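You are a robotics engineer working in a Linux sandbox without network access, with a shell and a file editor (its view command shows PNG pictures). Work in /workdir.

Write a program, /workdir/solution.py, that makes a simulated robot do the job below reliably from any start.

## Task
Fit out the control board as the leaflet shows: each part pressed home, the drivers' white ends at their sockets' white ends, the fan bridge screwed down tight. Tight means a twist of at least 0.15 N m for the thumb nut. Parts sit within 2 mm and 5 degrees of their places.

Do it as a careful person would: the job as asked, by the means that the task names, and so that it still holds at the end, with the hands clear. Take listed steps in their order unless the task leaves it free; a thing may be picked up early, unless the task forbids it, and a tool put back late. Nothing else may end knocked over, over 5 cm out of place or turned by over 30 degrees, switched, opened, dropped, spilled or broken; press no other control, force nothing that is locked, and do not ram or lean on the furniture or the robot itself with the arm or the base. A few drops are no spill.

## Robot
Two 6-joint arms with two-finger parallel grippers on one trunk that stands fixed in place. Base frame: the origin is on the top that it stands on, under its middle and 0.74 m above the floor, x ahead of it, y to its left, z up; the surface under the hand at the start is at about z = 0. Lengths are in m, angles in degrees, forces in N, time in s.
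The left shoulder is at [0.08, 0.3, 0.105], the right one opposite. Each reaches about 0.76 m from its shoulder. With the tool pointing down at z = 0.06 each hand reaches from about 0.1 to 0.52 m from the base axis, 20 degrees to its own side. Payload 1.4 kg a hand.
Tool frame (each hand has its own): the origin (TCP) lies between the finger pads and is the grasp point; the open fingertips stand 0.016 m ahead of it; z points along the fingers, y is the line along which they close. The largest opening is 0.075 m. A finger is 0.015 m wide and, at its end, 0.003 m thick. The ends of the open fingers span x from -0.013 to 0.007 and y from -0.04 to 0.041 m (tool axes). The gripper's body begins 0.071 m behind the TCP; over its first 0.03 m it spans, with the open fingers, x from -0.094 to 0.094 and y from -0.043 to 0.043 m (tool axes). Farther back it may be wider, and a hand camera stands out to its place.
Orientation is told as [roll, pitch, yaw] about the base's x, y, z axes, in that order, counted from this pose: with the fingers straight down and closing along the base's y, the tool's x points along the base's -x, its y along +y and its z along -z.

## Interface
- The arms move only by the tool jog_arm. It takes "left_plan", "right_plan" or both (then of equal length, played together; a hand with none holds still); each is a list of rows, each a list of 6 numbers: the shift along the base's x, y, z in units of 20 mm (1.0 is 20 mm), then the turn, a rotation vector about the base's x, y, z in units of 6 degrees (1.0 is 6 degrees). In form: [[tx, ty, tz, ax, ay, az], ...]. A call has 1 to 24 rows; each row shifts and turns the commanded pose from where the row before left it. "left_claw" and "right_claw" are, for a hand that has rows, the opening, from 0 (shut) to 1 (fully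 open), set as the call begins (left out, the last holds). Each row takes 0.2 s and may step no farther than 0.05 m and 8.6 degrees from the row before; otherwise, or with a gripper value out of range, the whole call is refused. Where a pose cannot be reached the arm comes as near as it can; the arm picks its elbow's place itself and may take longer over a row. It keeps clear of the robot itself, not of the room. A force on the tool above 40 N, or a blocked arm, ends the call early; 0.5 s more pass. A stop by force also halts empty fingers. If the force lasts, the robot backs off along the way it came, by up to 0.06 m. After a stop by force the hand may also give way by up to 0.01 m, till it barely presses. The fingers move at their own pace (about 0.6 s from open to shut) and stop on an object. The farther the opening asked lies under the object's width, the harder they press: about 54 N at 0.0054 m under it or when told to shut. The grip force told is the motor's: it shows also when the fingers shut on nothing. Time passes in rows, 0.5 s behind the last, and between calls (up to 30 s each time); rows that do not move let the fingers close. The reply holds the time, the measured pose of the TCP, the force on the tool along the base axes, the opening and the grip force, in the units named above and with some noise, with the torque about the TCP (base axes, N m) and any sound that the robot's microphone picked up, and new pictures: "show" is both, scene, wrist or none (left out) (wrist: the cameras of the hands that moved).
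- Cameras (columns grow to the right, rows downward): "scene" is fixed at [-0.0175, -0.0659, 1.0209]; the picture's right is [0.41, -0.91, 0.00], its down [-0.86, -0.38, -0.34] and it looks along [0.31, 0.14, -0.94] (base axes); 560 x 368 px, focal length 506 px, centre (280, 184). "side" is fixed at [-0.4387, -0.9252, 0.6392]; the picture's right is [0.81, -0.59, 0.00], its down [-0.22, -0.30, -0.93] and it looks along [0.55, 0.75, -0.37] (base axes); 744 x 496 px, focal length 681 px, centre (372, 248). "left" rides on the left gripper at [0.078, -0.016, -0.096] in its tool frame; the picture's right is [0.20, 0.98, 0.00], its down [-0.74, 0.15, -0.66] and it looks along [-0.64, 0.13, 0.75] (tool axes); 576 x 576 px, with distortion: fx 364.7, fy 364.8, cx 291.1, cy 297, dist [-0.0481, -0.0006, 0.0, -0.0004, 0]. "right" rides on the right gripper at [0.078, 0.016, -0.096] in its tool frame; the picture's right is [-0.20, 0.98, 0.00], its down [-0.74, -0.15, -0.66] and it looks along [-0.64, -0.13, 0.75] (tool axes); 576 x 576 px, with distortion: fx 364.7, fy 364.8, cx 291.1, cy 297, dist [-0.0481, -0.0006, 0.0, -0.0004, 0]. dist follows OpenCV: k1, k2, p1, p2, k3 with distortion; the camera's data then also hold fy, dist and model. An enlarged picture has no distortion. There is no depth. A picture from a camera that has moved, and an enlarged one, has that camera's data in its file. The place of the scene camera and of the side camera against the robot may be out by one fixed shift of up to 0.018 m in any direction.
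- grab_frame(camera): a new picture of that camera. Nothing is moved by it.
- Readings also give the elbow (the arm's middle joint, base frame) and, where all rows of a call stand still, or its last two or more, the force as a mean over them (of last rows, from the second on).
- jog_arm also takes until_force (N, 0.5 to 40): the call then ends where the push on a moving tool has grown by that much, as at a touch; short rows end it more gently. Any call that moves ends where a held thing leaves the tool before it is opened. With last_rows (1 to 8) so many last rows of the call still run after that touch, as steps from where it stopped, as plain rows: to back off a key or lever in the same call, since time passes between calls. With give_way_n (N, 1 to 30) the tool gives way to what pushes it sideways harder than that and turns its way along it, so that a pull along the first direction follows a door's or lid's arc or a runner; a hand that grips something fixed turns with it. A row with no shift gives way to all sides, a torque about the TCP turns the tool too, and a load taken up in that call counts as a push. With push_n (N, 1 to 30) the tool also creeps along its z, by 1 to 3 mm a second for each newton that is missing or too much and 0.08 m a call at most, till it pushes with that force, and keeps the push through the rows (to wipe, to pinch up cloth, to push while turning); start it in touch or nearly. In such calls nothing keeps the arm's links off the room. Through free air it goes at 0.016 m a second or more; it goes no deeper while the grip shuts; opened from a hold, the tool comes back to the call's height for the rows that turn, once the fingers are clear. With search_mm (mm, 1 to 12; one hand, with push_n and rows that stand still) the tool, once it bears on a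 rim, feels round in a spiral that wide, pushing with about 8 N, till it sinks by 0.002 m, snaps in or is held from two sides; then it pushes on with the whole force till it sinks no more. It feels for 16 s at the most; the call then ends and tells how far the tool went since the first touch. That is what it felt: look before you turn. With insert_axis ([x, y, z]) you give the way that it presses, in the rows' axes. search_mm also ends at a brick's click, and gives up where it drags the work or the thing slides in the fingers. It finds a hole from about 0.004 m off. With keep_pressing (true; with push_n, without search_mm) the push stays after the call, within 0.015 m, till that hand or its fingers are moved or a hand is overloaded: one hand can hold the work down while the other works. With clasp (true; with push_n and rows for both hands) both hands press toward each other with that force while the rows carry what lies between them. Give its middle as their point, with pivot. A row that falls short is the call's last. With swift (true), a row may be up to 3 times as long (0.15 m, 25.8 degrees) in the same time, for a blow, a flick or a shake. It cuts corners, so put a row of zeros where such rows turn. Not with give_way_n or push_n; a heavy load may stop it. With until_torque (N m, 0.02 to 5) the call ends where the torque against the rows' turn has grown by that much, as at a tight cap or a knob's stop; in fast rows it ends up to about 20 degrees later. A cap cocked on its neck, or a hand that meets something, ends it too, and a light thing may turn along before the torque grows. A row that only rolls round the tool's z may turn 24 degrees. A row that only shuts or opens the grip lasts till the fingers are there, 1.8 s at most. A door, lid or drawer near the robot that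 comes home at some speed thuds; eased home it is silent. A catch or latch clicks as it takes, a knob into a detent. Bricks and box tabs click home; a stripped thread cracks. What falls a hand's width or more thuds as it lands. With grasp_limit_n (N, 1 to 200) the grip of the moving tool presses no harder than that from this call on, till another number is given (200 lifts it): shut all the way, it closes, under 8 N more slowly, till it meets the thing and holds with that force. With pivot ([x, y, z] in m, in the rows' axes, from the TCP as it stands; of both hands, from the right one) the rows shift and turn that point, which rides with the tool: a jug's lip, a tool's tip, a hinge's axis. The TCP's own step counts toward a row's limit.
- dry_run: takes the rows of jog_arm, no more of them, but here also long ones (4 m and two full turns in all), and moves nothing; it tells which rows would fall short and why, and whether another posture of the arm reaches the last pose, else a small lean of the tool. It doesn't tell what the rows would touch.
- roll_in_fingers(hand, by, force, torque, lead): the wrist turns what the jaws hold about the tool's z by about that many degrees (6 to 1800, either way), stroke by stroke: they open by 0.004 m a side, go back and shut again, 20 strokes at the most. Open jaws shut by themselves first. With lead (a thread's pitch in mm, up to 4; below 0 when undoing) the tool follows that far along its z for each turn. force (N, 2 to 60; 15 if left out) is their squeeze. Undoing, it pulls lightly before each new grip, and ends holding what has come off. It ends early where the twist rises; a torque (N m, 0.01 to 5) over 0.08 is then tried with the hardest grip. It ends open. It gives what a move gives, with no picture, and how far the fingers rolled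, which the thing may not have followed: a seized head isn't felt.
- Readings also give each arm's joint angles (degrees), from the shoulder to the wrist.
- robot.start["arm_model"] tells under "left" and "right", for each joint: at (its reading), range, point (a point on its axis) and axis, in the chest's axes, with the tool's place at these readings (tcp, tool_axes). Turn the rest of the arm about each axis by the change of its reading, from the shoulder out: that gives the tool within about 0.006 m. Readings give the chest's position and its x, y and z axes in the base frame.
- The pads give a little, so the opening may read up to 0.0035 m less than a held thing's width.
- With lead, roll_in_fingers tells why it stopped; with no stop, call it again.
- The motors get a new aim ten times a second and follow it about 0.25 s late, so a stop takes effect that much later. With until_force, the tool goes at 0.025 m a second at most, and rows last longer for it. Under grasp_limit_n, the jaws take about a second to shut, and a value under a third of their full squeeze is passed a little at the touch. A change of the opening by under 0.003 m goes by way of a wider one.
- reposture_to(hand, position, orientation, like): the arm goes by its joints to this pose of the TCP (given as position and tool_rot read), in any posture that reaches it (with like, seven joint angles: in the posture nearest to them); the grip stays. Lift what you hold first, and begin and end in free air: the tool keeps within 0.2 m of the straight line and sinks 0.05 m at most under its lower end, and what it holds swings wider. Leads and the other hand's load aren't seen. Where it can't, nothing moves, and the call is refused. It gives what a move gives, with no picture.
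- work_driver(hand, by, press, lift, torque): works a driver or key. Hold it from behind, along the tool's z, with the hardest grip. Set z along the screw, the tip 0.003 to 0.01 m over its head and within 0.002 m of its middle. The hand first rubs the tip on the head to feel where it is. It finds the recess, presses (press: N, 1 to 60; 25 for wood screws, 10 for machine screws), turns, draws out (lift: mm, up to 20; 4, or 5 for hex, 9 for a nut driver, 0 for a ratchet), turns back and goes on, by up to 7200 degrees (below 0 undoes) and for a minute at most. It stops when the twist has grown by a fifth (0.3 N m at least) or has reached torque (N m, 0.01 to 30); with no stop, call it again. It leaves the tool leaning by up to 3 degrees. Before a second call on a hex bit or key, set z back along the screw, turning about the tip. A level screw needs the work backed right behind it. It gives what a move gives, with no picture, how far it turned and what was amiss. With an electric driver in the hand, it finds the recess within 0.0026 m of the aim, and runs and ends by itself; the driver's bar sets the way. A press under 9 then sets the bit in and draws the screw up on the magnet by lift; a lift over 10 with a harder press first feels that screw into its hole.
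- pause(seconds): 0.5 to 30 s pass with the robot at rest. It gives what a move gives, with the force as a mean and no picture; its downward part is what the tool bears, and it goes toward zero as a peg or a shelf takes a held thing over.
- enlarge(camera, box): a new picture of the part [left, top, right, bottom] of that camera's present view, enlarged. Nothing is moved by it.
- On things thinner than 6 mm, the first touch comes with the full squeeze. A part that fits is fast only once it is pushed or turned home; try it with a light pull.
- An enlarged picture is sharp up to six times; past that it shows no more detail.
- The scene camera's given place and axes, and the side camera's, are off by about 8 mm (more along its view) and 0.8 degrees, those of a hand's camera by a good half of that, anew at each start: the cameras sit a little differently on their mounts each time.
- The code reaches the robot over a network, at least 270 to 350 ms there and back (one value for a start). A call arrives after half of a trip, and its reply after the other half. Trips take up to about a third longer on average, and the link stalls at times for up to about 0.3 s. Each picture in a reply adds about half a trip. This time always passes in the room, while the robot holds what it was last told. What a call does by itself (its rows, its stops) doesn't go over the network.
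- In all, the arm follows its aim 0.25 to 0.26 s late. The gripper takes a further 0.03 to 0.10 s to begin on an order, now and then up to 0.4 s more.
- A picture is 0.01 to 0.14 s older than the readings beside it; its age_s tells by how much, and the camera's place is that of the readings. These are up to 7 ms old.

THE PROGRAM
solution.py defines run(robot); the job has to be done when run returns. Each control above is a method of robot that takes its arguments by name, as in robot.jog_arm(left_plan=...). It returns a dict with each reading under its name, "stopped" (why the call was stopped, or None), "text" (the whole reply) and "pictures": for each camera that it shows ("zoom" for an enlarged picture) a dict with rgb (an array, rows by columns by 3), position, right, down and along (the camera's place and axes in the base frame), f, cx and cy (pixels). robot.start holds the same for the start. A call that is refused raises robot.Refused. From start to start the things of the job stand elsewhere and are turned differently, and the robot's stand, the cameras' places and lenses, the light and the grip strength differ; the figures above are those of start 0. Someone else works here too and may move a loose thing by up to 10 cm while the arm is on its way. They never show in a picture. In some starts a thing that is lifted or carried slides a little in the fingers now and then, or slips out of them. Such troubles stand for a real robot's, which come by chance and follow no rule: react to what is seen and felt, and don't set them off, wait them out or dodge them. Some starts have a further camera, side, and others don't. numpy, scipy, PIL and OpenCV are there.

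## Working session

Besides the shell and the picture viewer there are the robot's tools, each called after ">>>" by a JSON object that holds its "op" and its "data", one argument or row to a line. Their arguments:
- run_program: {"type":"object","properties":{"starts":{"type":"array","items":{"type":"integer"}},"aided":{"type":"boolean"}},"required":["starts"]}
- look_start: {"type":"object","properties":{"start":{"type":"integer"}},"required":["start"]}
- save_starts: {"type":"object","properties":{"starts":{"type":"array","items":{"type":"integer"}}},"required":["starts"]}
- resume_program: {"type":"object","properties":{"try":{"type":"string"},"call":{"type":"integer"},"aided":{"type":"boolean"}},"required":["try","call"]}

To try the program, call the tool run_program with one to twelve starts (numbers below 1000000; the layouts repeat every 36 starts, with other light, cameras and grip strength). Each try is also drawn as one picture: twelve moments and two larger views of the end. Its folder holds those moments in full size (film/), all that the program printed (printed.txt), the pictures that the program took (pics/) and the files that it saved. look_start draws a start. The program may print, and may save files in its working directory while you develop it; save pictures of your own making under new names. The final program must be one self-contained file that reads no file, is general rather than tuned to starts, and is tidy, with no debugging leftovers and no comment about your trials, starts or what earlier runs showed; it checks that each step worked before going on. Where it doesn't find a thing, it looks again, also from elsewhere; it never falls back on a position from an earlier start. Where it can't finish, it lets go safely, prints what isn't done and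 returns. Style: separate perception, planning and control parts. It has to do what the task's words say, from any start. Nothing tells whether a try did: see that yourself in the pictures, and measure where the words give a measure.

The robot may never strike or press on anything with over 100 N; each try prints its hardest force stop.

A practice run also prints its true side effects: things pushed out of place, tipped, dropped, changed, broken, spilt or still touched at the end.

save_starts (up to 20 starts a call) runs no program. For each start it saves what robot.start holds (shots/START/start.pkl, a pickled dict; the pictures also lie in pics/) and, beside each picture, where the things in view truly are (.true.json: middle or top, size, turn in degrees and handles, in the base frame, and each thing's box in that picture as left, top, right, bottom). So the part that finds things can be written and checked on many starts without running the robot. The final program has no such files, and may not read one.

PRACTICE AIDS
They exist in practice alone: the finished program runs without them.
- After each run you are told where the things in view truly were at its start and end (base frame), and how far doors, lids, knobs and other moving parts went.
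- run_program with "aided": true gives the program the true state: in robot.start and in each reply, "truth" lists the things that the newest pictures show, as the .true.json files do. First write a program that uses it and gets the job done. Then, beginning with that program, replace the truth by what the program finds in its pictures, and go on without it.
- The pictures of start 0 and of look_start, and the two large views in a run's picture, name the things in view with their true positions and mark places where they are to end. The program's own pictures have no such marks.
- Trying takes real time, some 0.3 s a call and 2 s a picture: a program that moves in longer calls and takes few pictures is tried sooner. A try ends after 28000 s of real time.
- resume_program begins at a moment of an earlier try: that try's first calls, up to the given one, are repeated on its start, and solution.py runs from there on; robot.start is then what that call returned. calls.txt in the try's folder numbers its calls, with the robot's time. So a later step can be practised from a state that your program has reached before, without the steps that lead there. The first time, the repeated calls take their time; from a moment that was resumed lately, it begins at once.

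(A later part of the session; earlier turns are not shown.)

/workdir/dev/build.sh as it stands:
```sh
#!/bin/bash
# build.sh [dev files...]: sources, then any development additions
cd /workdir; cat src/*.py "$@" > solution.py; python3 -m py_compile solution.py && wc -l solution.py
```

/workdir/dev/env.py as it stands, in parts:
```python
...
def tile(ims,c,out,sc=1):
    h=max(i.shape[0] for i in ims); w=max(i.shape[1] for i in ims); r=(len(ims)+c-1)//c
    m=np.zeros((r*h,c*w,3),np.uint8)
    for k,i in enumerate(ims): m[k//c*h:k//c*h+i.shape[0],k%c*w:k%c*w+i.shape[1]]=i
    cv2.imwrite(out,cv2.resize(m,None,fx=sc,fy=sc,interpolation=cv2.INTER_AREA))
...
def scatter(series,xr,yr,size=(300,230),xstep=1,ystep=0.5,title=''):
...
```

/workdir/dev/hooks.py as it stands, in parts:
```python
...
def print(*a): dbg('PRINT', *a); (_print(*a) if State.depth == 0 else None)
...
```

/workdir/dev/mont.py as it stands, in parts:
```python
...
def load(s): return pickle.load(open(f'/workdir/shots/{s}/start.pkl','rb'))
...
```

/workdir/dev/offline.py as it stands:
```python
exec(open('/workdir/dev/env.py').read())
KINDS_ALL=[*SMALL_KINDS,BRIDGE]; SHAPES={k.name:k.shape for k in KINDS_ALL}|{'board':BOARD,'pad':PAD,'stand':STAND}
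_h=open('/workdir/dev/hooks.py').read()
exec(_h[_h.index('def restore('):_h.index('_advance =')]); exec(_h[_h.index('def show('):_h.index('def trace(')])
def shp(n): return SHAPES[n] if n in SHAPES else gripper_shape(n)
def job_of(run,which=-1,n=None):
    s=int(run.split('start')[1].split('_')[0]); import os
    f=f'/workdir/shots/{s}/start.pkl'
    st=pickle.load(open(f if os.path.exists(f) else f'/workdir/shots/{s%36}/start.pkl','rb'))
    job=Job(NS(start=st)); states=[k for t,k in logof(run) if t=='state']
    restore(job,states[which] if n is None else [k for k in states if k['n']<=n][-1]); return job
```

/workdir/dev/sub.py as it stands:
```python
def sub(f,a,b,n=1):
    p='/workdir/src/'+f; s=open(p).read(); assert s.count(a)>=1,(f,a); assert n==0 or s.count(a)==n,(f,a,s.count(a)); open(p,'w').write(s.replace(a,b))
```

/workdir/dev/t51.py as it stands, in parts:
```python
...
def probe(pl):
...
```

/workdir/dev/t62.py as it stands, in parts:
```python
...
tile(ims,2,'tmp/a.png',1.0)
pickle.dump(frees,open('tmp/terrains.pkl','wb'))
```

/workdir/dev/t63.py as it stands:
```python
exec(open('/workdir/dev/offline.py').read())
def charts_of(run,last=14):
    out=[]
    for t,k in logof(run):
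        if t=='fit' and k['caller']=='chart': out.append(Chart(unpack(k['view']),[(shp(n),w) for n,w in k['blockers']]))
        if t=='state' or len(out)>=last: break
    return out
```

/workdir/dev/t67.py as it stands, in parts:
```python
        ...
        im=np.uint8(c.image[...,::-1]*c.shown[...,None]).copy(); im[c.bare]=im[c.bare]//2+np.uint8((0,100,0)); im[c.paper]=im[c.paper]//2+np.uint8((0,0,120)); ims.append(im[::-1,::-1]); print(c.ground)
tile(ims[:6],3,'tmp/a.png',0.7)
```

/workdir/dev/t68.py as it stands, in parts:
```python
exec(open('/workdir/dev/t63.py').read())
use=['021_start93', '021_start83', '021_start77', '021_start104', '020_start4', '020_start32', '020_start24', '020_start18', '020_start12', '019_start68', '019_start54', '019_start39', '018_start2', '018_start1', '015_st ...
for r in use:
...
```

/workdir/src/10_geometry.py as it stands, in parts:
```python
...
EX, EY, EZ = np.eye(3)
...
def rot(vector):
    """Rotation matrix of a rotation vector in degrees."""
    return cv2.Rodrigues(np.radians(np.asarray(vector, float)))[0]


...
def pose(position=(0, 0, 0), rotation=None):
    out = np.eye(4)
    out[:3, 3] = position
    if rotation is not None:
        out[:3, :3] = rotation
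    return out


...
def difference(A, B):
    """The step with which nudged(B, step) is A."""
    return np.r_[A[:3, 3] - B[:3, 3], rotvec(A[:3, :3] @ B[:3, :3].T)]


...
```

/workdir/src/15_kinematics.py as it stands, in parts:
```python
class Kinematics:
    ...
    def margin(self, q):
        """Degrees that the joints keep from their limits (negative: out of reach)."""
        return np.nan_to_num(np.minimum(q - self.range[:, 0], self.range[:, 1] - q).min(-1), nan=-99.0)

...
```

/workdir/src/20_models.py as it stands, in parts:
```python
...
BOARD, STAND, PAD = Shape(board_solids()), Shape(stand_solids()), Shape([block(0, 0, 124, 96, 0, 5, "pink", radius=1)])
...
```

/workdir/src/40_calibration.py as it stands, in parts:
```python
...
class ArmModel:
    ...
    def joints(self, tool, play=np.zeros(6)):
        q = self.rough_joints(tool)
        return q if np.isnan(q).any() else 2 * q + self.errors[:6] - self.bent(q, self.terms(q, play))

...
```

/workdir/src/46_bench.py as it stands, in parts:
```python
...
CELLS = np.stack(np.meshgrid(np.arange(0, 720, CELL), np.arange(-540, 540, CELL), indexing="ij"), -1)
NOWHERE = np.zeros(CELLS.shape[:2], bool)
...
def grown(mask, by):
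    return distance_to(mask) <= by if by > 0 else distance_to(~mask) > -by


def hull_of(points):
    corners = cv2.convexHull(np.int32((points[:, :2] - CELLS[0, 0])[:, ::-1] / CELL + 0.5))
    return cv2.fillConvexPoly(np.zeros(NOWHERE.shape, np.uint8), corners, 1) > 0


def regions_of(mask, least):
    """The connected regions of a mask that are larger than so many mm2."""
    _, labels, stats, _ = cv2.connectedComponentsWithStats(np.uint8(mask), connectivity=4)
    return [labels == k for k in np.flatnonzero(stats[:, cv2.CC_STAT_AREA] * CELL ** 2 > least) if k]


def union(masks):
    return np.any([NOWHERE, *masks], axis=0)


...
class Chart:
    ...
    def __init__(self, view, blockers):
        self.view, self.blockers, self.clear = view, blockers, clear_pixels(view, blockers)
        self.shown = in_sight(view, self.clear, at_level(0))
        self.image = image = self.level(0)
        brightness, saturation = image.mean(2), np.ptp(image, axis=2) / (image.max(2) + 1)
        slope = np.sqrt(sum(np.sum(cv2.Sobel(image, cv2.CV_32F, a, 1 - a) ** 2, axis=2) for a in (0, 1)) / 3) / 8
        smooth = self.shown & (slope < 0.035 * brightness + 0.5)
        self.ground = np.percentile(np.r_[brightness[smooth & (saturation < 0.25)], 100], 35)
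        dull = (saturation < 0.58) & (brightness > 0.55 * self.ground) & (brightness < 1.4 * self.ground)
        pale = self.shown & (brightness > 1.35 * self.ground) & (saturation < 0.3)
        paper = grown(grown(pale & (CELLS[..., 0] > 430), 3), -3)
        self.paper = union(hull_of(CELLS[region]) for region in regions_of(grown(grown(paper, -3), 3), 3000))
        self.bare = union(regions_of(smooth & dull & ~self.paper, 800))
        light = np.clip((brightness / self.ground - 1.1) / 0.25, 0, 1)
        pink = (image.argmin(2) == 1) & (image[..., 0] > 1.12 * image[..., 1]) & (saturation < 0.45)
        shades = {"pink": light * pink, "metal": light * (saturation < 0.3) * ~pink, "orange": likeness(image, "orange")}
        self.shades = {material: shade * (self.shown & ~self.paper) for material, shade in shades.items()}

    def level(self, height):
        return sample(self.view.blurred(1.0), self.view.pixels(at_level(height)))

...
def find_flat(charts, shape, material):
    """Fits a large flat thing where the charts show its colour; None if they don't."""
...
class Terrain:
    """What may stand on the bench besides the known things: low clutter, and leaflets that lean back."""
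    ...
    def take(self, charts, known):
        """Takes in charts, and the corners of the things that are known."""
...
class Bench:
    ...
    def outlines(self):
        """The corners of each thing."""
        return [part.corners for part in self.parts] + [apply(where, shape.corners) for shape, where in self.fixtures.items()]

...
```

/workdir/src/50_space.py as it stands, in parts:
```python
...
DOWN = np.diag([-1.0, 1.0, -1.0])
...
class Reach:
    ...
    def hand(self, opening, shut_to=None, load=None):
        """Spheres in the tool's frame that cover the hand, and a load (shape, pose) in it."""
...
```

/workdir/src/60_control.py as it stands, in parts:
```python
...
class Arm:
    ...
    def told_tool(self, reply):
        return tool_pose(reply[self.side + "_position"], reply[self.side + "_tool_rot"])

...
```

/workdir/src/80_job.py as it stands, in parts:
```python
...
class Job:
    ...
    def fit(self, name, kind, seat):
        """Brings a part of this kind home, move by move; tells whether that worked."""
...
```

```bash
cd /workdir && python3 - <<'E'
exec(open('/workdir/dev/sub.py').read())
sub('46_bench.py','''        self.image = image = self.level(0)
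''','''        image = self.level(0)
''')
sub('46_bench.py','''        self.ground = np.percentile(np.r_[brightness[smooth & (saturation < 0.25)], 100], 35)
        dull = (saturation < 0.58) & (brightness > 0.55 * self.ground) & (brightness < 1.4 * self.ground)
        pale = self.shown & (brightness > 1.35 * self.ground) & (saturation < 0.3)
        paper = grown(grown(pale & (CELLS[..., 0] > 430), 3), -3)
        self.paper = union(hull_of(CELLS[region]) for region in regions_of(grown(grown(paper, -3), 3), 3000))
        self.bare = union(regions_of(smooth & dull & ~self.paper, 800))
''','''        grey, warmth = smooth & (saturation < 0.25), (image[..., 0] - image[..., 2]) / (brightness + 1)
        self.ground = np.percentile(np.r_[brightness[grey], 100], 35)
        dull = (saturation < 0.58) & (brightness > 0.55 * self.ground) & (brightness < 1.4 * self.ground)
        cream = (warmth > np.percentile(np.r_[warmth[grey & dull], 0], 30) + 0.11) & (saturation < 0.42) & (brightness > 0.85 * self.ground)
        paper = grown(grown(self.shown & (cream | (brightness > 240)) & (CELLS[..., 0] > 430), 3), -3)
        self.paper = union(hull_of(CELLS[region]) for region in regions_of(grown(grown(paper, -3), 3), 3000))
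        self.bare = union(regions_of(smooth & dull & ~cream & ~self.paper, 800))
''')
E
cat > dev/t69.py <<'E'
exec(open('/workdir/dev/t63.py').read())
use=['021_start93', '021_start83', '021_start77', '021_start104', '020_start4', '020_start32', '020_start24', '020_start18', '020_start12', '019_start68', '019_start54', '019_start39', '018_start2', '018_start1', '015_start3', '015_start21']
ims=[]; store={}
for r in use:
    job=job_of(r,0); t=Terrain(); charts=charts_of(r,14)
    for shape,mat in ((PAD,'pink'),(STAND,'metal')):
        if (fit:=find_flat(charts,shape,mat)): job.bench.fixtures[shape]=fit.pose
    t.take(charts,job.bench.outlines())
    im=np.full(NOWHERE.shape+(3,),255,np.uint8); im[~t.shown]=(220,220,220); im[t.to_clutter<0]=(120,160,255); im[t.to_tall<0]=(60,60,200); im[(t.to_clutter<0)&~t.shown&(t.to_tall>=0)]=(200,150,120); im[(t.to_tall<0)&~t.shown]=(120,40,120)
    for c in job.bench.outlines(): im[hull_of(c)&~grown(hull_of(c),-3)]=(0,120,0)
    for x in range(100,700,100): im[x//2,::6]=0
    im=im[::-1,::-1].copy(); cv2.putText(im,r,(200,340),0,0.7,(0,0,0),2); ims.append(im); store[r]=(t.free,t.shown,t.paper,job.bench.board)
tile(ims,4,'tmp/a.png',0.62); pickle.dump(store,open('tmp/terrains.pkl','wb'))
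E
python3 dev/t69.py
```

```text
(no output)
```

View /workdir/tmp/a.png

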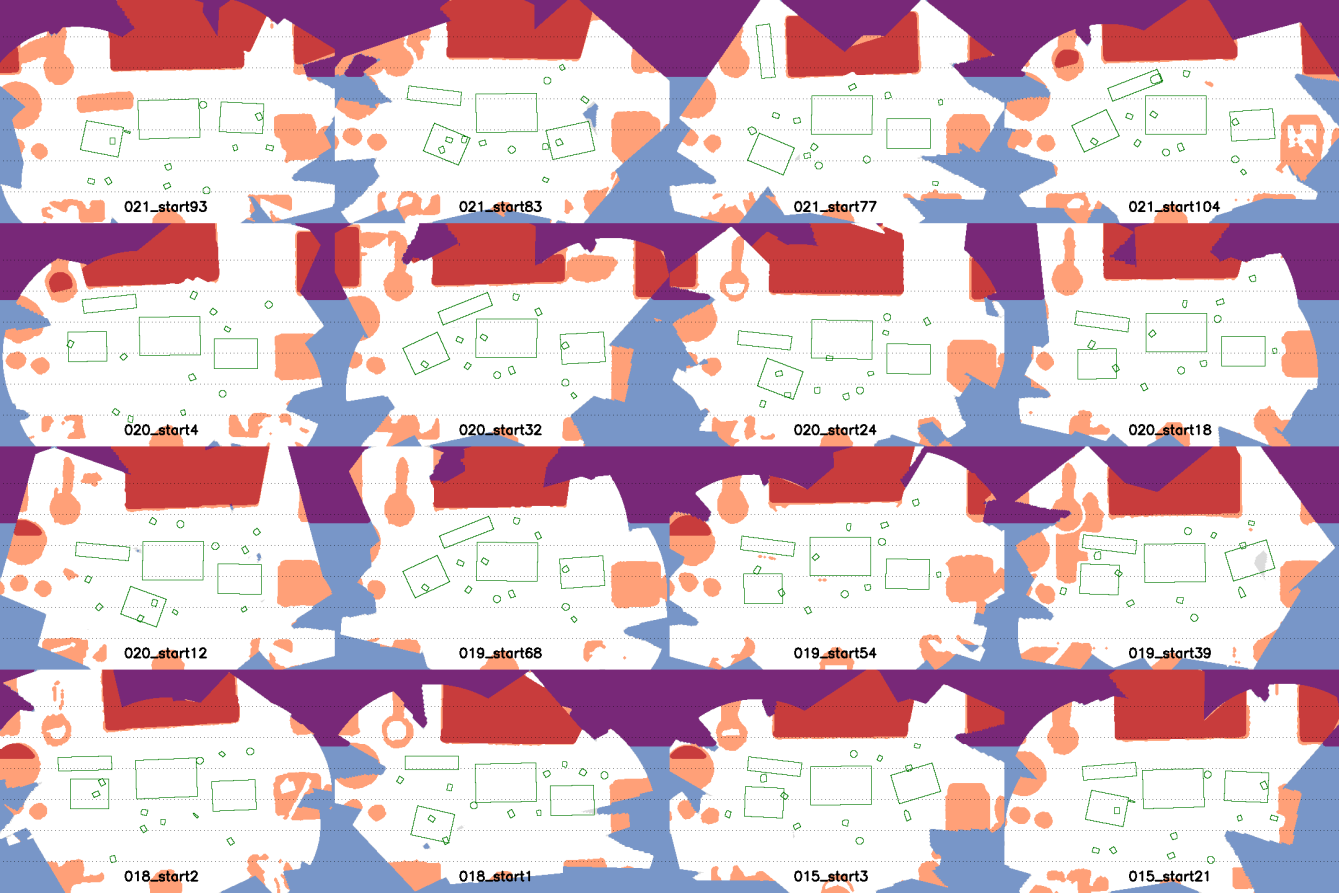

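```bash
cd /workdir && cat > dev/e9.py <<'E'
import pickle
def run(robot):
    job = Job(robot); arm = job.trunk.arms[1]; rng = np.random.default_rng(1); out = []
    now = arm.told_tool(robot.start); hand = arm.reach.hand(30); foot = job.trunk.body[5:7]
    while len(out) < 420:
        r, a = rng.uniform(55, 115), np.radians(rng.uniform(-40, 60))
        p = (60 + r * np.cos(a), -300 + r * np.sin(a), rng.uniform(14, 26))
        tool = pose(p, rot(EZ * rng.uniform(-180, 180)) @ rot(EY * rng.uniform(-55, 55)) @ DOWN)
        q = arm.kinematics.joints(tool)
        if arm.kinematics.margin(q) < 2.5: continue
        gaps = arm.reach.gaps(tool[None], hand, foot, 60)[0]
        if gaps[-1] < 0 or not -32 < min(gaps[0], gaps[-2]) < 8: continue
        rows = [(difference(tool, now) / arm.ROW).tolist()]
        try: text = robot.dry_run(right_plan=rows)['text']
        except robot.Refused as e: text = 'REFUSED ' + str(e)
        out.append((tool, q, gaps, text))
        if len(out) < 12: print(np.round(q), np.round(gaps), text[:400])
    pickle.dump(out, open('probe.pkl', 'wb'))
E
dev/build.sh dev/e9.py
```

```text
2621 solution.py
```

>>> {"op": "run_program", "data": {
  "starts": [5]
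}}

```text
start 5: the program ran to its end; ended at 155 s after 420 calls; force stops 0; side effects: none; picture: runs/022_start5/film.png
truly, at the start (base frame, m): fan bridge middle [0.555, 0.233, 0.008], turned -173.0 degrees; stepper driver middle [0.348, 0.198, 0.012], turned 162.0 degrees; stepper driver middle [0.218, 0.098, 0.012], turned 9.0 degrees; stepper driver middle [0.301, 0.276, 0.008], turned -134.0 degrees; stepper driver middle [0.331, 0.131, 0.012], turned 13.0 degrees; terminal plug middle [0.13, -0.317, 0.012], turned 84.0 degrees; terminal plug middle [0.392, -0.335, 0.012], turned 12.0 degrees; blade fuse middle [0.414, -0.161, 0.002], turned -78.0 degrees; blade fuse middle [0.246, 0.075, 0.002], turned 51.0 degrees; plug-in relay middle [0.442, -0.049, 0.017], turned 116.0 degrees; thumb nut middle [0.186, 0.06, 0.011], turned 34.0 degrees; thumb nut middle [0.207, -0.096, 0.011], turned -27.0 degrees; parts stand middle [0.29, -0.23, 0.008], turned -90.0 degrees; magnifying glass middle [0.57, 0.33, 0.009], turned 176.0 degrees; turntable platter middle [0.408, 0.465, 0.018], turned 20.0 degrees; planet gear middle [0.258, 0.401, 0.007], turned -24.0 degrees
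truly, at the end (base frame, m): fan bridge middle [0.555, 0.233, 0.008], turned -173.0 degrees; stepper driver middle [0.348, 0.198, 0.012], turned 162.0 degrees; stepper driver middle [0.218, 0.098, 0.012], turned 9.0 degrees; stepper driver middle [0.301, 0.276, 0.008], turned -134.0 degrees; stepper driver middle [0.331, 0.131, 0.012], turned 13.0 degrees; terminal plug middle [0.13, -0.317, 0.012], turned 84.0 degrees; terminal plug middle [0.392, -0.335, 0.012], turned 12.0 degrees; blade fuse middle [0.414, -0.161, 0.002], turned -78.0 degrees; blade fuse middle [0.246, 0.075, 0.002], turned 51.0 degrees; plug-in relay middle [0.442, -0.049, 0.017], turned 116.0 degrees; thumb nut middle [0.186, 0.06, 0.011], turned 34.0 degrees; thumb nut middle [0.207, -0.096, 0.011], turned -27.0 degrees; parts stand middle [0.29, -0.23, 0.008], turned -90.0 degrees; magnifying glass middle [0.57, 0.33, 0.009], turned 176.0 degrees; turntable platter middle [0.408, 0.465, 0.018], turned 20.0 degrees; planet gear middle [0.258, 0.401, 0.007], turned -24.0 degrees
dy; short by 0.06 m and 23.0 degrees; no clear posture reaches the last pose from here)
[-94. -68. 164.  72.  43. -74.] [-29.   5. -36. -10.   6.] right hand would fall short: row 1 (row 1: the arm would meet the robot's body; short by 0.126 m and 23.0 degrees; no clear posture reaches the last pose from here)
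[   4.  -37.  155.   71.   57. -107.] [-18.  14. -41.   4.   1.] right hand would fall short: row 1 (row 1: the arm would meet the robot's body; short by 0.056 m and 22.0 degrees; no clear posture reaches the last pose from here)
[-11. -26. 150.  65.  87.  17.] [-10.   9. -34.  -1.   8.] right hand would fall short: row 1 (row 1: the arm would meet the robot's body; short by 0.017 m and 2.0 degrees; no clear posture reaches the last pose from here; it does with the tool turned by [-4.0, 14.0, 2.0] degrees about the base axes)
[-69.   1. 147.  64.  70.  29.] [ -6.   9. -36.   9.   6.] right hand would fall short: row 1 (row 1: the arm would meet the robot's body; short by 0.022 m and 9.0 degrees; no clear posture reaches the last pose from here; it does with the tool turned by [6.0, 23.0, 18.0] degrees about the base axes)
[-37.  -1. 141.  65.  88.   5.] [ -5.  11. -37. -13.   5.] right hand would fall short: row 1 (row 1: the arm would meet the robot's body; short by 0.018 m and 3.0 degrees; no clear posture reaches the last pose from here; it does with the tool turned by [20.0, 22.0, 0.0] degrees about the base axes)
[ 29.   8. 137.  68. 100. -15.] [  4.  34. -34.  -4.   8.] right hand would fall short: row 1 (row 1: the arm would meet the robot's body; short by 0.013 m and 3.0 degrees; no clear posture reaches the last pose from here; it does with the tool turned by [-11.0, 10.0, 0.0] degrees about the base axes)
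[ 27. -43. 154.  67.  95.  76.] [-20.   9. -36.  -3.   6.] right hand would fall short: row 1 (row 1: the arm would meet the robot's body; short by 0.056 m and 9.0 degrees; no clear posture reaches the last pose from here)
[ 71.  -5. 148.  66. 104. -24.] [-16.  11. -33.  -4.   9.] right hand would fall short: row 1 (row 1: the arm would meet the robot's body; short by 0.042 m and 15.0 degrees; no clear posture reaches the last pose from here)
[ 34. -29. 149.  60.  90. -34.] [-16.  36. -33.   6.   9.] right hand would fall short: row 1 (row 1: the arm would meet the robot's body; short by 0.012 m and 3.0 degrees; no clear posture reaches the last pose from here; it does with the tool turned by [-6.0, 14.0, 0.0] degrees about the base axes)
```

```bash
cd /workdir && cat > dev/t70.py <<'E'
exec(open('/workdir/dev/offline.py').read())
import collections,re
out=pickle.load(open('runs/022_start5/probe.pkl','rb'))
print(collections.Counter(re.sub(r'[-\d.]+','#',t)[:110] for *_,t in out))
rows=[]
for tool,q,g,t in out:
    ok='fall short' not in t; m=re.search(r'short by ([\d.]+) m',t)
    r=np.hypot(tool[0,3]-60,tool[1,3]+300); lean=np.degrees(np.arcsin(tool[2,0]))
    if ok: rows.append((r,lean,*q,g[0],g[-2]))
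rows=np.array(sorted(rows)); print(len(rows)); print(np.round(rows[:30]).astype(int))
pts=lambda ok:[(g[0],g[-2]) for tool,q,g,t in out if ('fall short' not in t)==ok]
cv2.imwrite('tmp/a.png',scatter([(pts(False),(0,0,255)),(pts(True),(0,160,0))],(-40,30),(-40,30),(500,500),10,10,'foot gap vs own gap'))
E
python3 dev/t70.py; ls runs/021_start77/pics | wc -l; grep -n "identify" runs/021_start77/debug.txt | tail -4 | cut -c1-120
```

```text
Counter({"right hand would fall short: row # (row #: the arm would meet the robot's body; short by # m and # degrees; no": 389, 'every row is in reach': 30, "right hand would fall short: row # (row #: the arm would meet the robot's body; short by # m and # degrees; an": 1})
30
[[ 65  32   0   2 144  66  82  13 -14   7]
 [ 69  23  -8  -9 147  64  83  17  -8   9]
 [ 71  37   9   8 140  68  82  11 -13   8]
 [ 73  37 -27   8 142  66  79  15  -5  18]
 [ 78  31 -41   0 143  66  80  18  -1  21]
 [ 80  36   2   6 140  68  79  16  -6  22]
 [ 81  17 -12 -12 144  64  85  15  -6   7]
 [ 81  21  -8 -10 146  63  82  21  -1  15]
 [ 82  30   0   1 142  66  80  17  -2  23]
 [ 84  34  32   8 138  68  82  12   3  13]
 [ 85  37  -8  13 134  70  88   3  13  -6]
 [ 89  34  10  11 135  68  86   6   3   0]
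 [ 91  32 -30   9 136  67  85   7  10   3]
 [ 98  36   7  14 132  70  95  -7  19  -4]
 [100  23  -2  -7 144  63 102 -29   2  13]
 [101  32 -29  11 133  67  86   6  19   6]
 [105  40   5  19 128  72  93  -4  33   3]
 [107  26 -50  -6 146  61  74  35   4  20]
 [107  31  -7   7 137  65 101 -19  -1   7]
 [108   7  -5 -20 147  60  94 -35   3  15]
 [109   3  29 -23 148  58  92 -35 -12  11]
 [109  20  -9   0 137  64  86  10   5   8]
 [109  14  18  -8 140  62  88  10  -3   3]
 [110  38  13  18 128  72  97  -9  31   6]
 [111  29  31  10 131  68  87   5  10   6]
 [111   2  -6 -23 147  57  89  30   1  25]
 [112 -10 -14 -36 152  55  95  29 -14  14]
 [113   7  17 -19 146  59  94 -33  -9  12]
 [115 -10 -12 -35 151  56  96  32 -10  20]
 [115  20  16  -4 141  61 100 -29   1  16]]
354
570: 710 1884    identify #185 plug@[ 127. -318.   13.] up[0. 0. 1.] ev 116 lead 31 sup 0.83 low 1.5
579: 716 1914    identify #186 plug@[ 127. -316.   13.] up[0.1 0.  1. ] ev 110 lead 41 sup 0.90 low 1.2
586: 722 1949    identify #187 plug@[ 129. -318.   12.] up[-0. -0.  1.] ev 144 lead 37 sup 0.87 low 0.2
593: 726 1976    identify #188 plug@[ 127. -319.   12.] up[ 0. -0.  1.] ev 141 lead 42 sup 0.83 low 0.5
```

View /workdir/tmp/a.png

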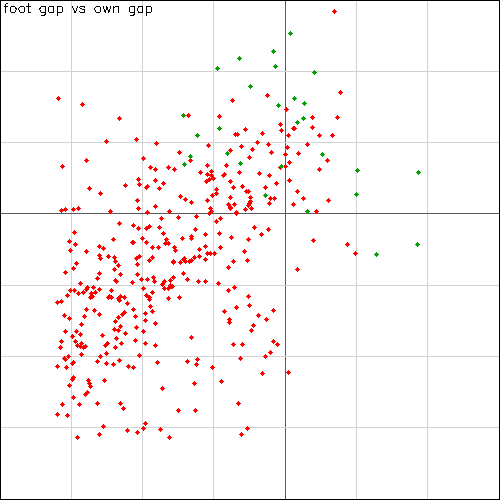

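```bash
cd /workdir && sed -n '232,262p;290,330p' runs/021_start83/debug.txt | cut -c1-200
```

```text
 357  746    pick -> right F[-1.2 -1.   1. ] gap 18.0 
 357  746    > set_down right [157.1  45.5   2.4]
 359  748     measure_load #100 [ 0.6  0.2 -0.7  0.5  0.4  0.3] sup 0.65
 365  759     lower 17.83 -> None z 21.0 F[-2.9 -1.5  9.8] gap 18.0 
 367  762   advance -> False  
 367  762   > advance blue fuse@[ 264. -182.    9.] up[-0.  -1.   0.1] [323.4 -12.2  25.6]
 369  765    identify #101 blue fuse@[ 267. -182.    8.] up[-0.  -1.   0.1] ev 126 lead 63 sup 0.79 low 5.4
 369  765    plan blue fuse@[ 267. -182.    8.] up[-0.  -1.   0.1]  -> Move(66.2 R w19+5 lean -17>-19 [157.  46.] up[-0. -1.  0.] org[-5.8  0.  17.1])  (cpu 4)
 369  765    > pick blue fuse@[ 267. -182.    8.] up[-0.  -1.   0.1] Move(66.2 R w19+5 lean -17>-19 [157.  46.] up[-0. -1.  0.] org[-5.8  0.  17.1])
 371  772      refit #102 [ 0.5 -1.3  0.2 -0.1  0.1 -0.4] sup 0.74
 377  782      lower 21.30 -> None z 21.5 F[-1.4 -1.5  2.1] gap 24.0 
 377  782     reach_round blue fuse@[ 267. -182.    8.] up[-0.  -1.   0.1] Move(66.2 R w19+5 lean -17>-19 [157.  46.] up[-0. -1.  0.] org[-5.8  0.  17.1]) -> right err [-0.3 -0.6 -1.  -0.1  0.1  0.4] 
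 380  786     measure_load #103 [-1.2  0.9 -2.2  1.5  2.1 -4.7] sup 0.80
 380  786    pick -> right F[-0.3 -1.5 -0.9] gap 18.3 
 380  786    > set_down right [157.1  45.5   2.4]
 382  788     measure_load #104 [-0.1 -0.1  0.2  0.   0.1  0.3] sup 0.79
 386  796     lower 17.10 -> None z 21.3 F[-3.2 -1.2  7.8] gap 18.3 
 388  799   advance -> False  
 388  799   > advance blue fuse@[ 268. -182.   11.] up[-0.  -1.   0.1] [323.4 -12.2  25.6]
 390  802    identify #105 blue fuse@[ 271. -178.    7.] up[-0.  -1.   0.1] ev 59 lead 45 sup 0.84 low 4.9
 390  802    plan blue fuse@[ 271. -178.    7.] up[-0.  -1.   0.1]  -> None  (cpu 7)
 390  802    plan blue fuse@[ 271. -178.    7.] up[-0.  -1.   0.1]  -> None  
 390  802    > make_room (red fuse@[ 246. -141.    2.] up[-0.   1.   0.1] thumb nut@[ 459. -147.   11.] up[-0.  0.  1.] thumb nut@[236. -32.  11.] up[ 0. -0.  1.]) blue fuse@[ 271. -178.    7.] up[-0.
 392  814     identify #106 red fuse@[ 246. -140.    3.] up[ 0.  -1.   0.1] ev 125 lead 60 sup 0.83 low 0.6
 392  814     plan red fuse@[ 246. -140.    2.] up[ 0.  -1.   0.1]  -> Move(14.1 R w19+11 lean 4>0 [163.  44.] up[ 0. -1.  0.] org[-6.2  0.  15. ])  
 392  814     > pick red fuse@[ 246. -140.    2.] up[ 0.  -1.   0.1] Move(14.1 R w19+11 lean 4>0 [163.  44.] up[ 0. -1.  0.] org[-6.2  0.  15. ])
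 394  820       refit #107 [-0.8  0.4  0.8 -0.9  0.  -0.5] sup 0.79
 400  830       lower 16.28 -> None z 19.4 F[-1.6 -0.3  5.3] gap 29.7 
 400  830      reach_round red fuse@[ 246. -140.    2.] up[ 0.  -1.   0.1] Move(14.1 R w19+11 lean 4>0 [163.  44.] up[ 0. -1.  0.] org[-6.2  0.  15. ]) -> right err [ 0.9  1.   2.   0.6 -0.8  0.1] 
 402  832     SETBACK in pick red fuse@[ 246. -140.    2.] up[ 0.  -1.   0.1] Move(14.1 R w19+11 lean 4>0 [163.  44.] up[ 0. -1.  0.] org[-6.2  0.  15. ]) : the red fuse was not gripped
 402  832   PRINT 15 A fuse: the red fuse was not gripped; trying again
 441  928   PRINT 15 A fuse: the red fuse was not gripped; trying again
 441  928   > recover 
 443  932   > advance blue fuse@[ 271. -184.    9.] up[-0. -1.  0.] [323.4 -12.2  25.6]
 445  935    identify #114 blue fuse@[ 271. -187.    8.] up[-0. -1.  0.] ev 133 lead 52 sup 0.85 low 5.5
 445  935    plan blue fuse@[ 271. -187.    8.] up[-0. -1.  0.]  -> None  (cpu 9)
 445  935    plan blue fuse@[ 271. -187.    8.] up[-0. -1.  0.]  -> None  
 445  935    > make_room (red fuse@[ 246. -140.    2.] up[-0. -1.  0.] thumb nut@[ 459. -147.   11.] up[-0.  0.  1.] thumb nut@[236. -32.  11.] up[ 0. -0.  1.]) blue fuse@[ 271. -187.    8.] up[-0. -1
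 447  948     identify #115 red fuse@[ 245. -150.    3.] up[0. 1. 0.] ev 141 lead 59 sup 0.87 low 0.9
 449  954     identify #116 red fuse@[ 245. -150.    3.] up[0. 1. 0.] ev 276 lead 114 sup 0.86 low 1.0
 449  954     plan red fuse@[ 245. -150.    2.] up[0. 1. 0.]  -> Move(21.3 L w19+11 lean 3>0 [160.  42.] up[ 0. -1.  0.] org[-6.2  0.  15. ])  
 449  954     > pick red fuse@[ 245. -150.    2.] up[0. 1. 0.] Move(21.3 L w19+11 lean 3>0 [160.  42.] up[ 0. -1.  0.] org[-6.2  0.  15. ])
 452  969       refit #117 [0.2 0.2 0.1 0.3 0.9 0.1] sup 0.78
 458  979       lower 16.23 -> None z 18.8 F[ 0.4 -0.4  4.1] gap 30.0 
 458  979      reach_round red fuse@[ 245. -150.    2.] up[0. 1. 0.] Move(21.3 L w19+11 lean 3>0 [160.  42.] up[ 0. -1.  0.] org[-6.2  0.  15. ]) -> left err [ 0.1 -0.9  1.4 -0.4 -0.   0.1] 
 460  982     SETBACK in pick red fuse@[ 245. -150.    2.] up[0. 1. 0.] Move(21.3 L w19+11 lean 3>0 [160.  42.] up[ 0. -1.  0.] org[-6.2  0.  15. ]) : the red fuse was not gripped
 460  982   PRINT 15 A fuse: the red fuse was not gripped; trying again
 460  982   > recover 
 462  986   > advance blue fuse@[ 271. -187.    8.] up[-0. -1.  0.] [323.4 -12.2  25.6]
 465  994    identify #118 blue fuse@[ 272. -189.    8.] up[-0.   1.   0.1] ev 101 lead 47 sup 0.84 low 5.4
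 465  994    plan blue fuse@[ 272. -189.    8.] up[-0.   1.   0.1]  -> None  (cpu 9)
 465  994    plan blue fuse@[ 272. -189.    8.] up[-0.   1.   0.1]  -> None  
 465  994    > make_room (red fuse@[ 245. -150.    2.] up[-0.  -1.   0.1] thumb nut@[ 459. -147.   11.] up[-0.  0.  1.] thumb nut@[236. -32.  11.] up[ 0. -0.  1.]) blue fuse@[ 272. -189.    8.] up[-0.
 467 1009     identify #119 red fuse@[ 243. -141.    2.] up[ 0.  -1.   0.1] ev 76 lead 39 sup 0.82 low 0.2
 469 1015     identify #120 red fuse@[ 242. -141.    3.] up[-0.  -1.   0.1] ev 203 lead 99 sup 0.82 low 1.1
 469 1015     plan red fuse@[ 242. -141.    2.] up[-0.  -1.   0.1]  -> Move(25.9 L w19+11 lean -7>-10 [160.  42.] up[ 0. -1.  0.] org[-6.1  0.  16.1])  
 469 1015     > pick red fuse@[ 242. -141.    2.] up[-0.  -1.   0.1] Move(25.9 L w19+11 lean -7>-10 [160.  42.] up[ 0. -1.  0.] org[-6.1  0.  16.1])
 472 1028       refit #121 [0.7 0.3 0.  0.4 0.1 0. ] sup 0.81
 477 1037       lower 16.17 -> None z 16.4 F[ 2.5 -7.   1.4] gap 30.0 
 477 1037      reach_round red fuse@[ 242. -141.    2.] up[-0.  -1.   0.1] Move(25.9 L w19+11 lean -7>-10 [160.  42.] up[ 0. -1.  0.] org[-6.1  0.  16.1]) -> left err [-0.2 -0.4 -1.  -0.2  0.1 -0.5] 
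 480 1040      measure_load #122 [ 1.2 -0.9 -1.  -0.5  0.1 -0.4] sup 0.66
 480 1040     pick -> left F[-2.2  5.5 -2.3] gap 18.0 
 480 1040     > set_down left [160.   42.    2.4]
 482 1047      measure_load #123 [ 2.9 -0.6 -3.4 -0.   3.1 -0.1] sup 0.58
 484 1052      lower 11.13 -> None z 16.8 F[-0.9  3.8  4.5] gap 18.0 
 486 1056   advance -> False  
 486 1056  fit -> False  
 486 1056  > fit 10 A fuse red fuse [323.6 -45.2  25.6]
 486 1056   > advance red fuse@[160.  43.   7.] up[ 0. -1. -0.] [323.6 -45.2  25.6]
 488 1058    identify #124 red fuse@[161.  39.   3.] up[-0. -1.  0.] ev 124 lead 25 sup 0.91 low 1.1
 490 1064    identify #125 red fuse@[160.  39.   3.] up[-0. -1.  0.] ev 267 lead 118 sup 0.81 low 0.4
 490 1064    plan red fuse@[160.  39.   2.] up[-0. -1.  0.]  -> Move(21.7 R w19+11 lean -2>0 [143. -47.] up[-0.  1.  0.] org[ 6.2  0.  15. ])  (cpu 4)
```

```bash
cd /workdir && sed -n '160,216p' runs/021_start93/debug.txt | cut -c1-190; echo; sed -n '420,446p' runs/021_start93/debug.txt | cut -c1-190
```

```text
 268  625    > insert right [362.9 -49.7  24.1]
 271  642      measure_load #87 [-0.1  0.   0.   0.2 -0.8 -0.1] sup 0.92
 271  642      board #88 [-1.3 -0.2 -0.4] sup 0.86 n 1408
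 278  653      measure_load #89 [-0.  -0.  -0.   0.2 -0.2 -0. ] sup 0.88
 278  653      board #90 [ 0.9 -0.3 -0. ] sup 0.85 n 1321
 284  662      measure_load #91 [ 0.   0.  -0.1  0.   0.  -0. ] sup 0.89
 284  662      board #92 [-0.3 -0.4  0.4] sup 0.86 n 1301
 284  662     line_up right [362.9 -49.7  24.1] -> None part-seat [ 0.6  0.6 10.7  0.  -0.3  0.6] F[ 2.8  1.3 -0.3] gap 14.1 q3 57 
 287  668     lower 47.39 -> None part-seat [-0.   0.   4.9 -0.5  0.3  0.6] F[-3.8 -2.3  1.4] gap 14.1 
 288  669     push 10 [362.92 -49.67  29.04] -> False part-seat [ 0.5 -0.5  3.2 -0.8  0.3  0.7] F[-0.9  0.2  6.9] gap 14.1 
 289  671     push 16 [363.44 -50.22  27.29] -> False part-seat [ 1.  -0.8  0.7 -1.2  0.2  0.4] F[-2.  -0.9 10.9] gap 14.1 
 290  673       [jog_arm] heard: snap
 290  673     push 22 [363.97 -50.5   24.83] -> True part-seat [ 1.7 -1.  -3.2 -1.7  0.2  0.2] F[ 1.9  1.8 17.8] gap 14.1 
 291  674    insert -> True  
 294  678     board #93 [ 0.3  0.5 -0.1] sup 0.85 n 1653
 294  678     seat #94 sup 0.87
 294  678    check_seat right gold driver@[364. -50.  28.] up[ 0. -0.  1.] [362.9 -49.7  24.1] -> [-0.24  0.3   0.27 -2.51 -0.13  0.52]  
 294  678   advance -> True  
 294  678  fit -> True  
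 294  678  > fit 15 A fuse blue fuse [303.5  -3.5  25.6]
 294  678   > advance blue fuse@[180.  -5.   3.] up[-0.   1.   0.1] [303.5  -3.5  25.6]
 296  682    identify #95 blue fuse@[179.  -6.   4.] up[-0.  -1.   0.1] ev 152 lead 63 sup 0.77 low 1.3
 296  682    plan blue fuse@[179.  -6.   2.] up[-0.  -1.   0.1]  -> Move(21.5 L w19+11 lean -4>-1 [143.  92.] up[-0.  1.  0.] org[ 6.2  0.  15. ])  
 296  682    > pick blue fuse@[179.  -6.   2.] up[-0.  -1.   0.1] Move(21.5 L w19+11 lean -4>-1 [143.  92.] up[-0.  1.  0.] org[ 6.2  0.  15. ])
 299  696      refit #96 [ 0.3  0.5  0.1 -0.9 -0.1 -0.6] sup 0.83
 302  702      lower 17.50 -> None z 16.9 F[ 0.   1.4 -0.1] gap 30.4 
 302  702     reach_round blue fuse@[179.  -6.   2.] up[-0.  -1.   0.1] Move(21.5 L w19+11 lean -4>-1 [143.  92.] up[-0.  1.  0.] org[ 6.2  0.  15. ]) -> left err [-0.4  0.2 -0.6  0.1  0.  -
 305  705     measure_load #97 [ 0.8  0.7  0.6 -0.3  1.4  0.4] sup 0.79
 305  705    pick -> left F[-0.3 -0.6 -0.6] gap 18.1 
 305  705    > set_down left [143.1  92.3   2.4]
 307  710     measure_load #98 [ 0.   0.   0.1  0.4 -1.1 -0.1] sup 0.69
 311  717     lower 16.05 -> None z 16.5 F[-0.3  1.5  2.4] gap 18.1 
 313  721   advance -> False  
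 313  721   > advance blue fuse@[144.  92.   2.] up[-0.  1.  0.] [303.5  -3.5  25.6]
 315  723    identify #99 blue fuse@[144.  91.   2.] up[-0.   1.   0.1] ev 157 lead 64 sup 0.79 low -0.5
 315  723    plan blue fuse@[144.  91.   2.] up[-0.   1.   0.1]  -> Move(7.0 L w19+11 lean 35>-50 final up[0. 0. 1.] org[-3.3  0.  16. ])  
 315  723    > pick blue fuse@[144.  91.   2.] up[-0.   1.   0.1] Move(7.0 L w19+11 lean 35>-50 final up[0. 0. 1.] org[-3.3  0.  16. ])
 317  730      refit #100 [-2.8 -0.1  1.1  0.9  0.4  0.4] sup 0.90
 324  742      lower 15.78 -> None z 15.4 F[-0.8  1.9  2. ] gap 29.8 
 324  742     reach_round blue fuse@[144.  91.   2.] up[-0.   1.   0.1] Move(7.0 L w19+11 lean 35>-50 final up[0. 0. 1.] org[-3.3  0.  16. ]) -> left err [ 0.1  0.  -1.6 -0.1 -0.4 -0.3] 
 327  746     measure_load #101 [-0.5  0.4  0.5  0.6  0.8 -0.1] sup 0.88
 327  746    pick -> left F[ 1.1 -0.3  0.2] gap 18.1 
 327  746    > insert left [303.5  -3.5  25.6]
 327  746    SETBACK in insert left [303.5  -3.5  25.6] : the blue fuse sits badly in the fingers
 327  746   PRINT 15 A fuse: the blue fuse sits badly in the fingers; trying again
 327  746   > recover 
 334  759   > advance blue fuse@[149.  77.  50.] up[-0.   1.   0.1] [303.5  -3.5  25.6]
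 336  761    identify #102 blue fuse@[148.  93.  38.] up[-0.9  0.1 -0.3] ev 13 lead 34 sup 0.32 low 25.3
 338  768    identify #103 blue fuse@[168.  85.  49.] up[-0.9  0.1 -0.3] ev -12 lead 17 sup 0.20 low 36.5
 338  768   SETBACK in advance blue fuse@[149.  77.  50.] up[-0.   1.   0.1] [303.5  -3.5  25.6] : the blue fuse is not where it was
 338  768   PRINT 15 A fuse: the blue fuse is not where it was; trying again
 338  768   > recover 
 339  770   > survey [149.07  77.49  50.4 ] (blue fuse)
 341  774    chart #104 [ 61. 170. 292.]
 342  774    identify #105 blue fuse@[165.  98.   1.] up[-0. -1.  0.] ev 145 lead 60 sup 0.84 low -1.0
 342  774   survey -> None missing ['fan bridge'] fixtures ['board', 'stand', 'pad'] 
 342  774   > advance blue fuse@[165.  98.   2.] up[-0. -1.  0.] [303.5  -3.5  25.6]

 632 1361   advance -> False  
 632 1361   > advance plug@[ 189. -196.    6.] up[-0. -1. -0.] [302.6  29.5  25.6]
 634 1363    identify #188 plug@[ 190. -195.    6.] up[-0. -1.  0.] ev 227 lead 61 sup 0.83 low -0.2
 634 1363    plan plug@[ 190. -195.    6.] up[-0. -1.  0.]  -> Move(3.4 L w17+11 lean -49>40 final up[0. 0. 1.] org[-4.8  0.  22.2])  (cpu 6)
 634 1363    > pick plug@[ 190. -195.    6.] up[-0. -1.  0.] Move(3.4 L w17+11 lean -49>40 final up[0. 0. 1.] org[-4.8  0.  22.2])
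 638 1384      refit #189 [-1.4  0.9 -0.1 -1.2  0.  -0.9] sup 0.87
 643 1394      lower 16.57 -> None z 16.4 F[-1.1  2.6  1.2] gap 27.7 
 643 1394     reach_round plug@[ 190. -195.    6.] up[-0. -1.  0.] Move(3.4 L w17+11 lean -49>40 final up[0. 0. 1.] org[-4.8  0.  22.2]) -> left err [-0.4  0.3 -0.1 -0.3 -0.2 -0.1] 
 646 1397     measure_load #190 [-0.5 -0.1  0.5  0.  -0.6  0.2] sup 0.84
 646 1397    pick -> left F[ 0.  -2.   0.8] gap 16.0 
 646 1397    > insert left [302.6  29.5  25.6]
 649 1406      measure_load #191 [-0.3 -0.   0.4  0.1 -0.3  0.1] sup 0.84
 649 1406      board #192 [-0.4  0.2  0.7] sup 0.87 n 1330
 654 1414      measure_load #193 [-0.3 -0.1 -0.3  0.2 -1.6  0.3] sup 0.79
 654 1414      board #194 [-1.1 -1.  -0.3] sup 0.85 n 1562
 657 1418      measure_load #195 [ 0.2 -0.   0.2  0.   1.1  0. ] sup 0.82
 657 1418      board #196 [0.1 0.2 0.2] sup 0.87 n 1418
 662 1425      measure_load #197 [ 0.1  0.   0.1  0.   0.4 -0. ] sup 0.85
 662 1425      board #198 [ 0.4  0.5 -0.4] sup 0.87 n 1390
 665 1429      measure_load #199 [-0. -0.  0.  0. -0.  0.] sup 0.83
 665 1429      board #200 [-0.2 -0.1  0.5] sup 0.87 n 1427
 667 1432      measure_load #201 [ 0.   0.   0.  -0.   0.2 -0. ] sup 0.85
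 667 1432      board #202 [ 0.2 -0.1 -0.5] sup 0.87 n 1438
 669 1434      measure_load #203 [ 0.   0.  -0.1 -0.  -0.1 -0. ] sup 0.85
 669 1434      board #204 [-0.1  0.2  0. ] sup 0.87 n 1412
 670 1437     SETBACK in line_up left [302.6  29.5  25.6] : the plug could not be lined up
 670 1437   PRINT HEAD plug: the plug could not be lined up; trying again
```

```bash
cd /workdir && cat dev/calls.py; python3 dev/calls.py 021_start93 left 324 334 | cut -c1-200; python3 dev/calls.py 021_start93 left 648 670 | cut -c1-200; sed -n '447,540p' runs/021_start93/debug.txt | grep "plan\|line_up\|push\|SETBACK" | cut -c1-170
```

```text
exec(open('/workdir/dev/offline.py').read())
run,side,a,b=sys.argv[1],sys.argv[2],int(sys.argv[3]),int(sys.argv[4])
for t,k in logof(run):
    if t=='call' and a<=k['n']<=b:
        r=k['reply']; rows=k['args'].get(side+'_plan')
        if side+'_position' in r: print(k['n'],k['name'][:3],len(rows or []),np.round(np.sum(rows,0)[:3]*20,1) if rows else '',np.round(np.array(r[side+'_position'])*1000,1),r[side+'_tool_rot'],r[side+'_contact_force'],r[side+'_finger_gap'],'STOP' if r['stopped'] else '')
324 jog 2 [-0.3  0.6 -1.5] [140.3  59.8   3.6] [-1.3, 27.3, -54.9] [-0.8, 1.9, 2.0] 0.0298 
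325 jog 3 [ 0.8 -1.3  2.7] [140.4  59.9   3.9] [-1.3, 27.3, -54.9] [-0.9, 1.7, 0.3] 0.0181 
326 jog 7 [ 0.1  0.2 32.3] [141.   59.5  34.6] [-1.4, 27.0, -54.9] [1.1, -0.3, 0.2] 0.0181 
328 jog 3 [ 0.  -0.3 -1.2] [140.7  59.4  34.5] [-1.4, 27.0, -54.9] [0.2, 0.3, -0.1] 0.0181 
329 jog 7 [ 0.3 -0.2 31.7] [147.2  46.2  55.8] [-2.3, 22.5, -55.3] [0.0, -1.1, -2.3] 0.0181 
330 jog 3 [  6.5 -13.2 -10.6] [147.8  45.4  55.5] [-2.0, 22.3, -55.2] [2.0, -3.3, 0.0] 0.0181 
331 jog 3 [ 0.6 -0.8 -0.3] [147.8  45.8  55.3] [-1.9, 22.4, -55.2] [0.8, -1.3, 0.2] 0.0239 
332 jog 6 [ 0.   0.4 22.6] [154.8  32.1  68.5] [-2.8, 18.1, -55.5] [0.9, -1.8, -1.6] 0.0239 
333 jog 3 [  7.  -13.7  -9.6] [155.7  31.8  67.8] [-2.4, 17.9, -55.3] [0.5, 1.2, 0.0] 0.0239 
334 jog 7 [ 3.7 -6.5 27.9] [167.5   9.3  88.6] [-3.6, 11.4, -55.5] [0.4, -1.5, -1.0] 0.0239 
648 jog 3 [ 1.9  0.3 -3.4] [278.6  -5.1  91.4] [9.7, 43.1, -174.5] [-0.5, -2.8, -1.0] 0.016 
650 jog 8 [ -0.5   0.  -10. ] [280.3  -4.9  82.3] [10.8, 43.5, -173.1] [0.5, -4.0, -1.1] 0.016 
651 jog 4 [ 0.5  0.1 -1.6] [279.6  -5.8  81.8] [11.1, 43.4, -173.0] [1.4, -0.3, -1.2] 0.016 
652 jog 4 [-0.8 -0.9 -0.5] [279.6  -6.4  82. ] [10.1, 43.5, -174.5] [0.7, 0.9, -1.4] 0.016 
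653 jog 4 [0.2 0.5 0.4] [279.5  -6.5  82.4] [11.7, 43.4, -172.6] [1.4, -0.5, -0.8] 0.016 
655 jog 4 [-0.8 -1.4  0. ] [279.3  -6.1  81.1] [10.8, 43.1, -173.7] [0.4, -1.8, -1.0] 0.016 
656 jog 4 [ 0.6  0.5 -0.6] [279.2  -7.7  81.8] [11.5, 43.2, -173.2] [0.1, -2.2, 0.1] 0.016 
658 jog 4 [-0.9 -0.7  0.3] [278.9  -7.   81.1] [9.9, 43.2, -174.9] [-0.4, -0.4, -1.2] 0.016 
659 jog 4 [ 0.5  0.8 -0.5] [279.1  -6.5  81.2] [11.1, 43.1, -173.4] [0.8, 1.5, -0.5] 0.016 
660 jog 4 [ 0.  -0.1  1.8] [279.8  -7.4  85.1] [11.0, 43.4, -174.1] [-0.5, 1.3, 1.4] 0.016 
661 jog 4 [0.5 0.3 1.2] [279.5  -7.2  84.3] [11.7, 43.0, -173.3] [-0.2, 2.0, -0.6] 0.016 
663 jog 4 [-0.1  0.2 -2.3] [279.5  -7.4  81. ] [11.3, 43.0, -173.3] [0.0, 1.0, -0.8] 0.016 
664 jog 4 [ 0.3  0.2 -0.8] [279.3  -7.   81.2] [12.0, 43.0, -172.3] [0.5, -2.0, 0.5] 0.016 
666 jog 4 [-1.1 -0.5  1.8] [278.8  -7.1  83.3] [11.3, 43.1, -173.5] [0.7, -0.7, 1.7] 0.016 
668 jog 4 [0.1 0.  0.6] [278.9  -7.5  83.7] [11.5, 43.2, -173.4] [1.5, -2.0, 0.4] 0.016 
670 jog 4 [-0.2  0.3  0.2] [278.7  -7.2  83.6] [11.9, 43.1, -172.8] [0.0, -0.5, 0.3] 0.016 
 682 1462    plan plug@[160.  62.   6.] up[ 0. -1.  0.]  -> Move(10.2 L w17+11 lean -35>55 final up[0. 0. 1.] org[-12.1   0.   20.8])  (cpu 5)
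 718 1528     SETBACK in line_up left [302.6  29.5  25.6] : the plug could not be lined up
 733 1557    plan plug@[159.  60.   6.] up[ 0. -1.  0.]  -> Move(10.4 L w17+11 lean -50>40 final up[0. 0. 1.] org[-4.8  0.  22.2])  (cpu 5)
 775 1634     SETBACK in line_up left [302.6  29.5  25.6] : the plug could not be lined up
 786 1657    plan plug@[159.  61.   6.] up[ 0. -1.  0.]  -> Move(11.1 L w17+11 lean -50>31 [145. 150.] up[ 0. -0.  1.] org[-0.8  0.  17.7])  (cpu 7)
 806 1708    plan plug@[147. 150.  12.] up[0. 0. 1.]  -> Move(0.7 L w17+11 lean -5>-5 final up[0. 0. 1.] org[ 0.7 -0.  21. ])  (cpu 7)
 828 1760     line_up left [302.6  29.5  25.6] -> None part-seat [ 0.4 -0.6 12.3 -0.2 -1.1 -0.4] F[-0.4 -0.4  0. ] gap 16.1 q3 88 
```

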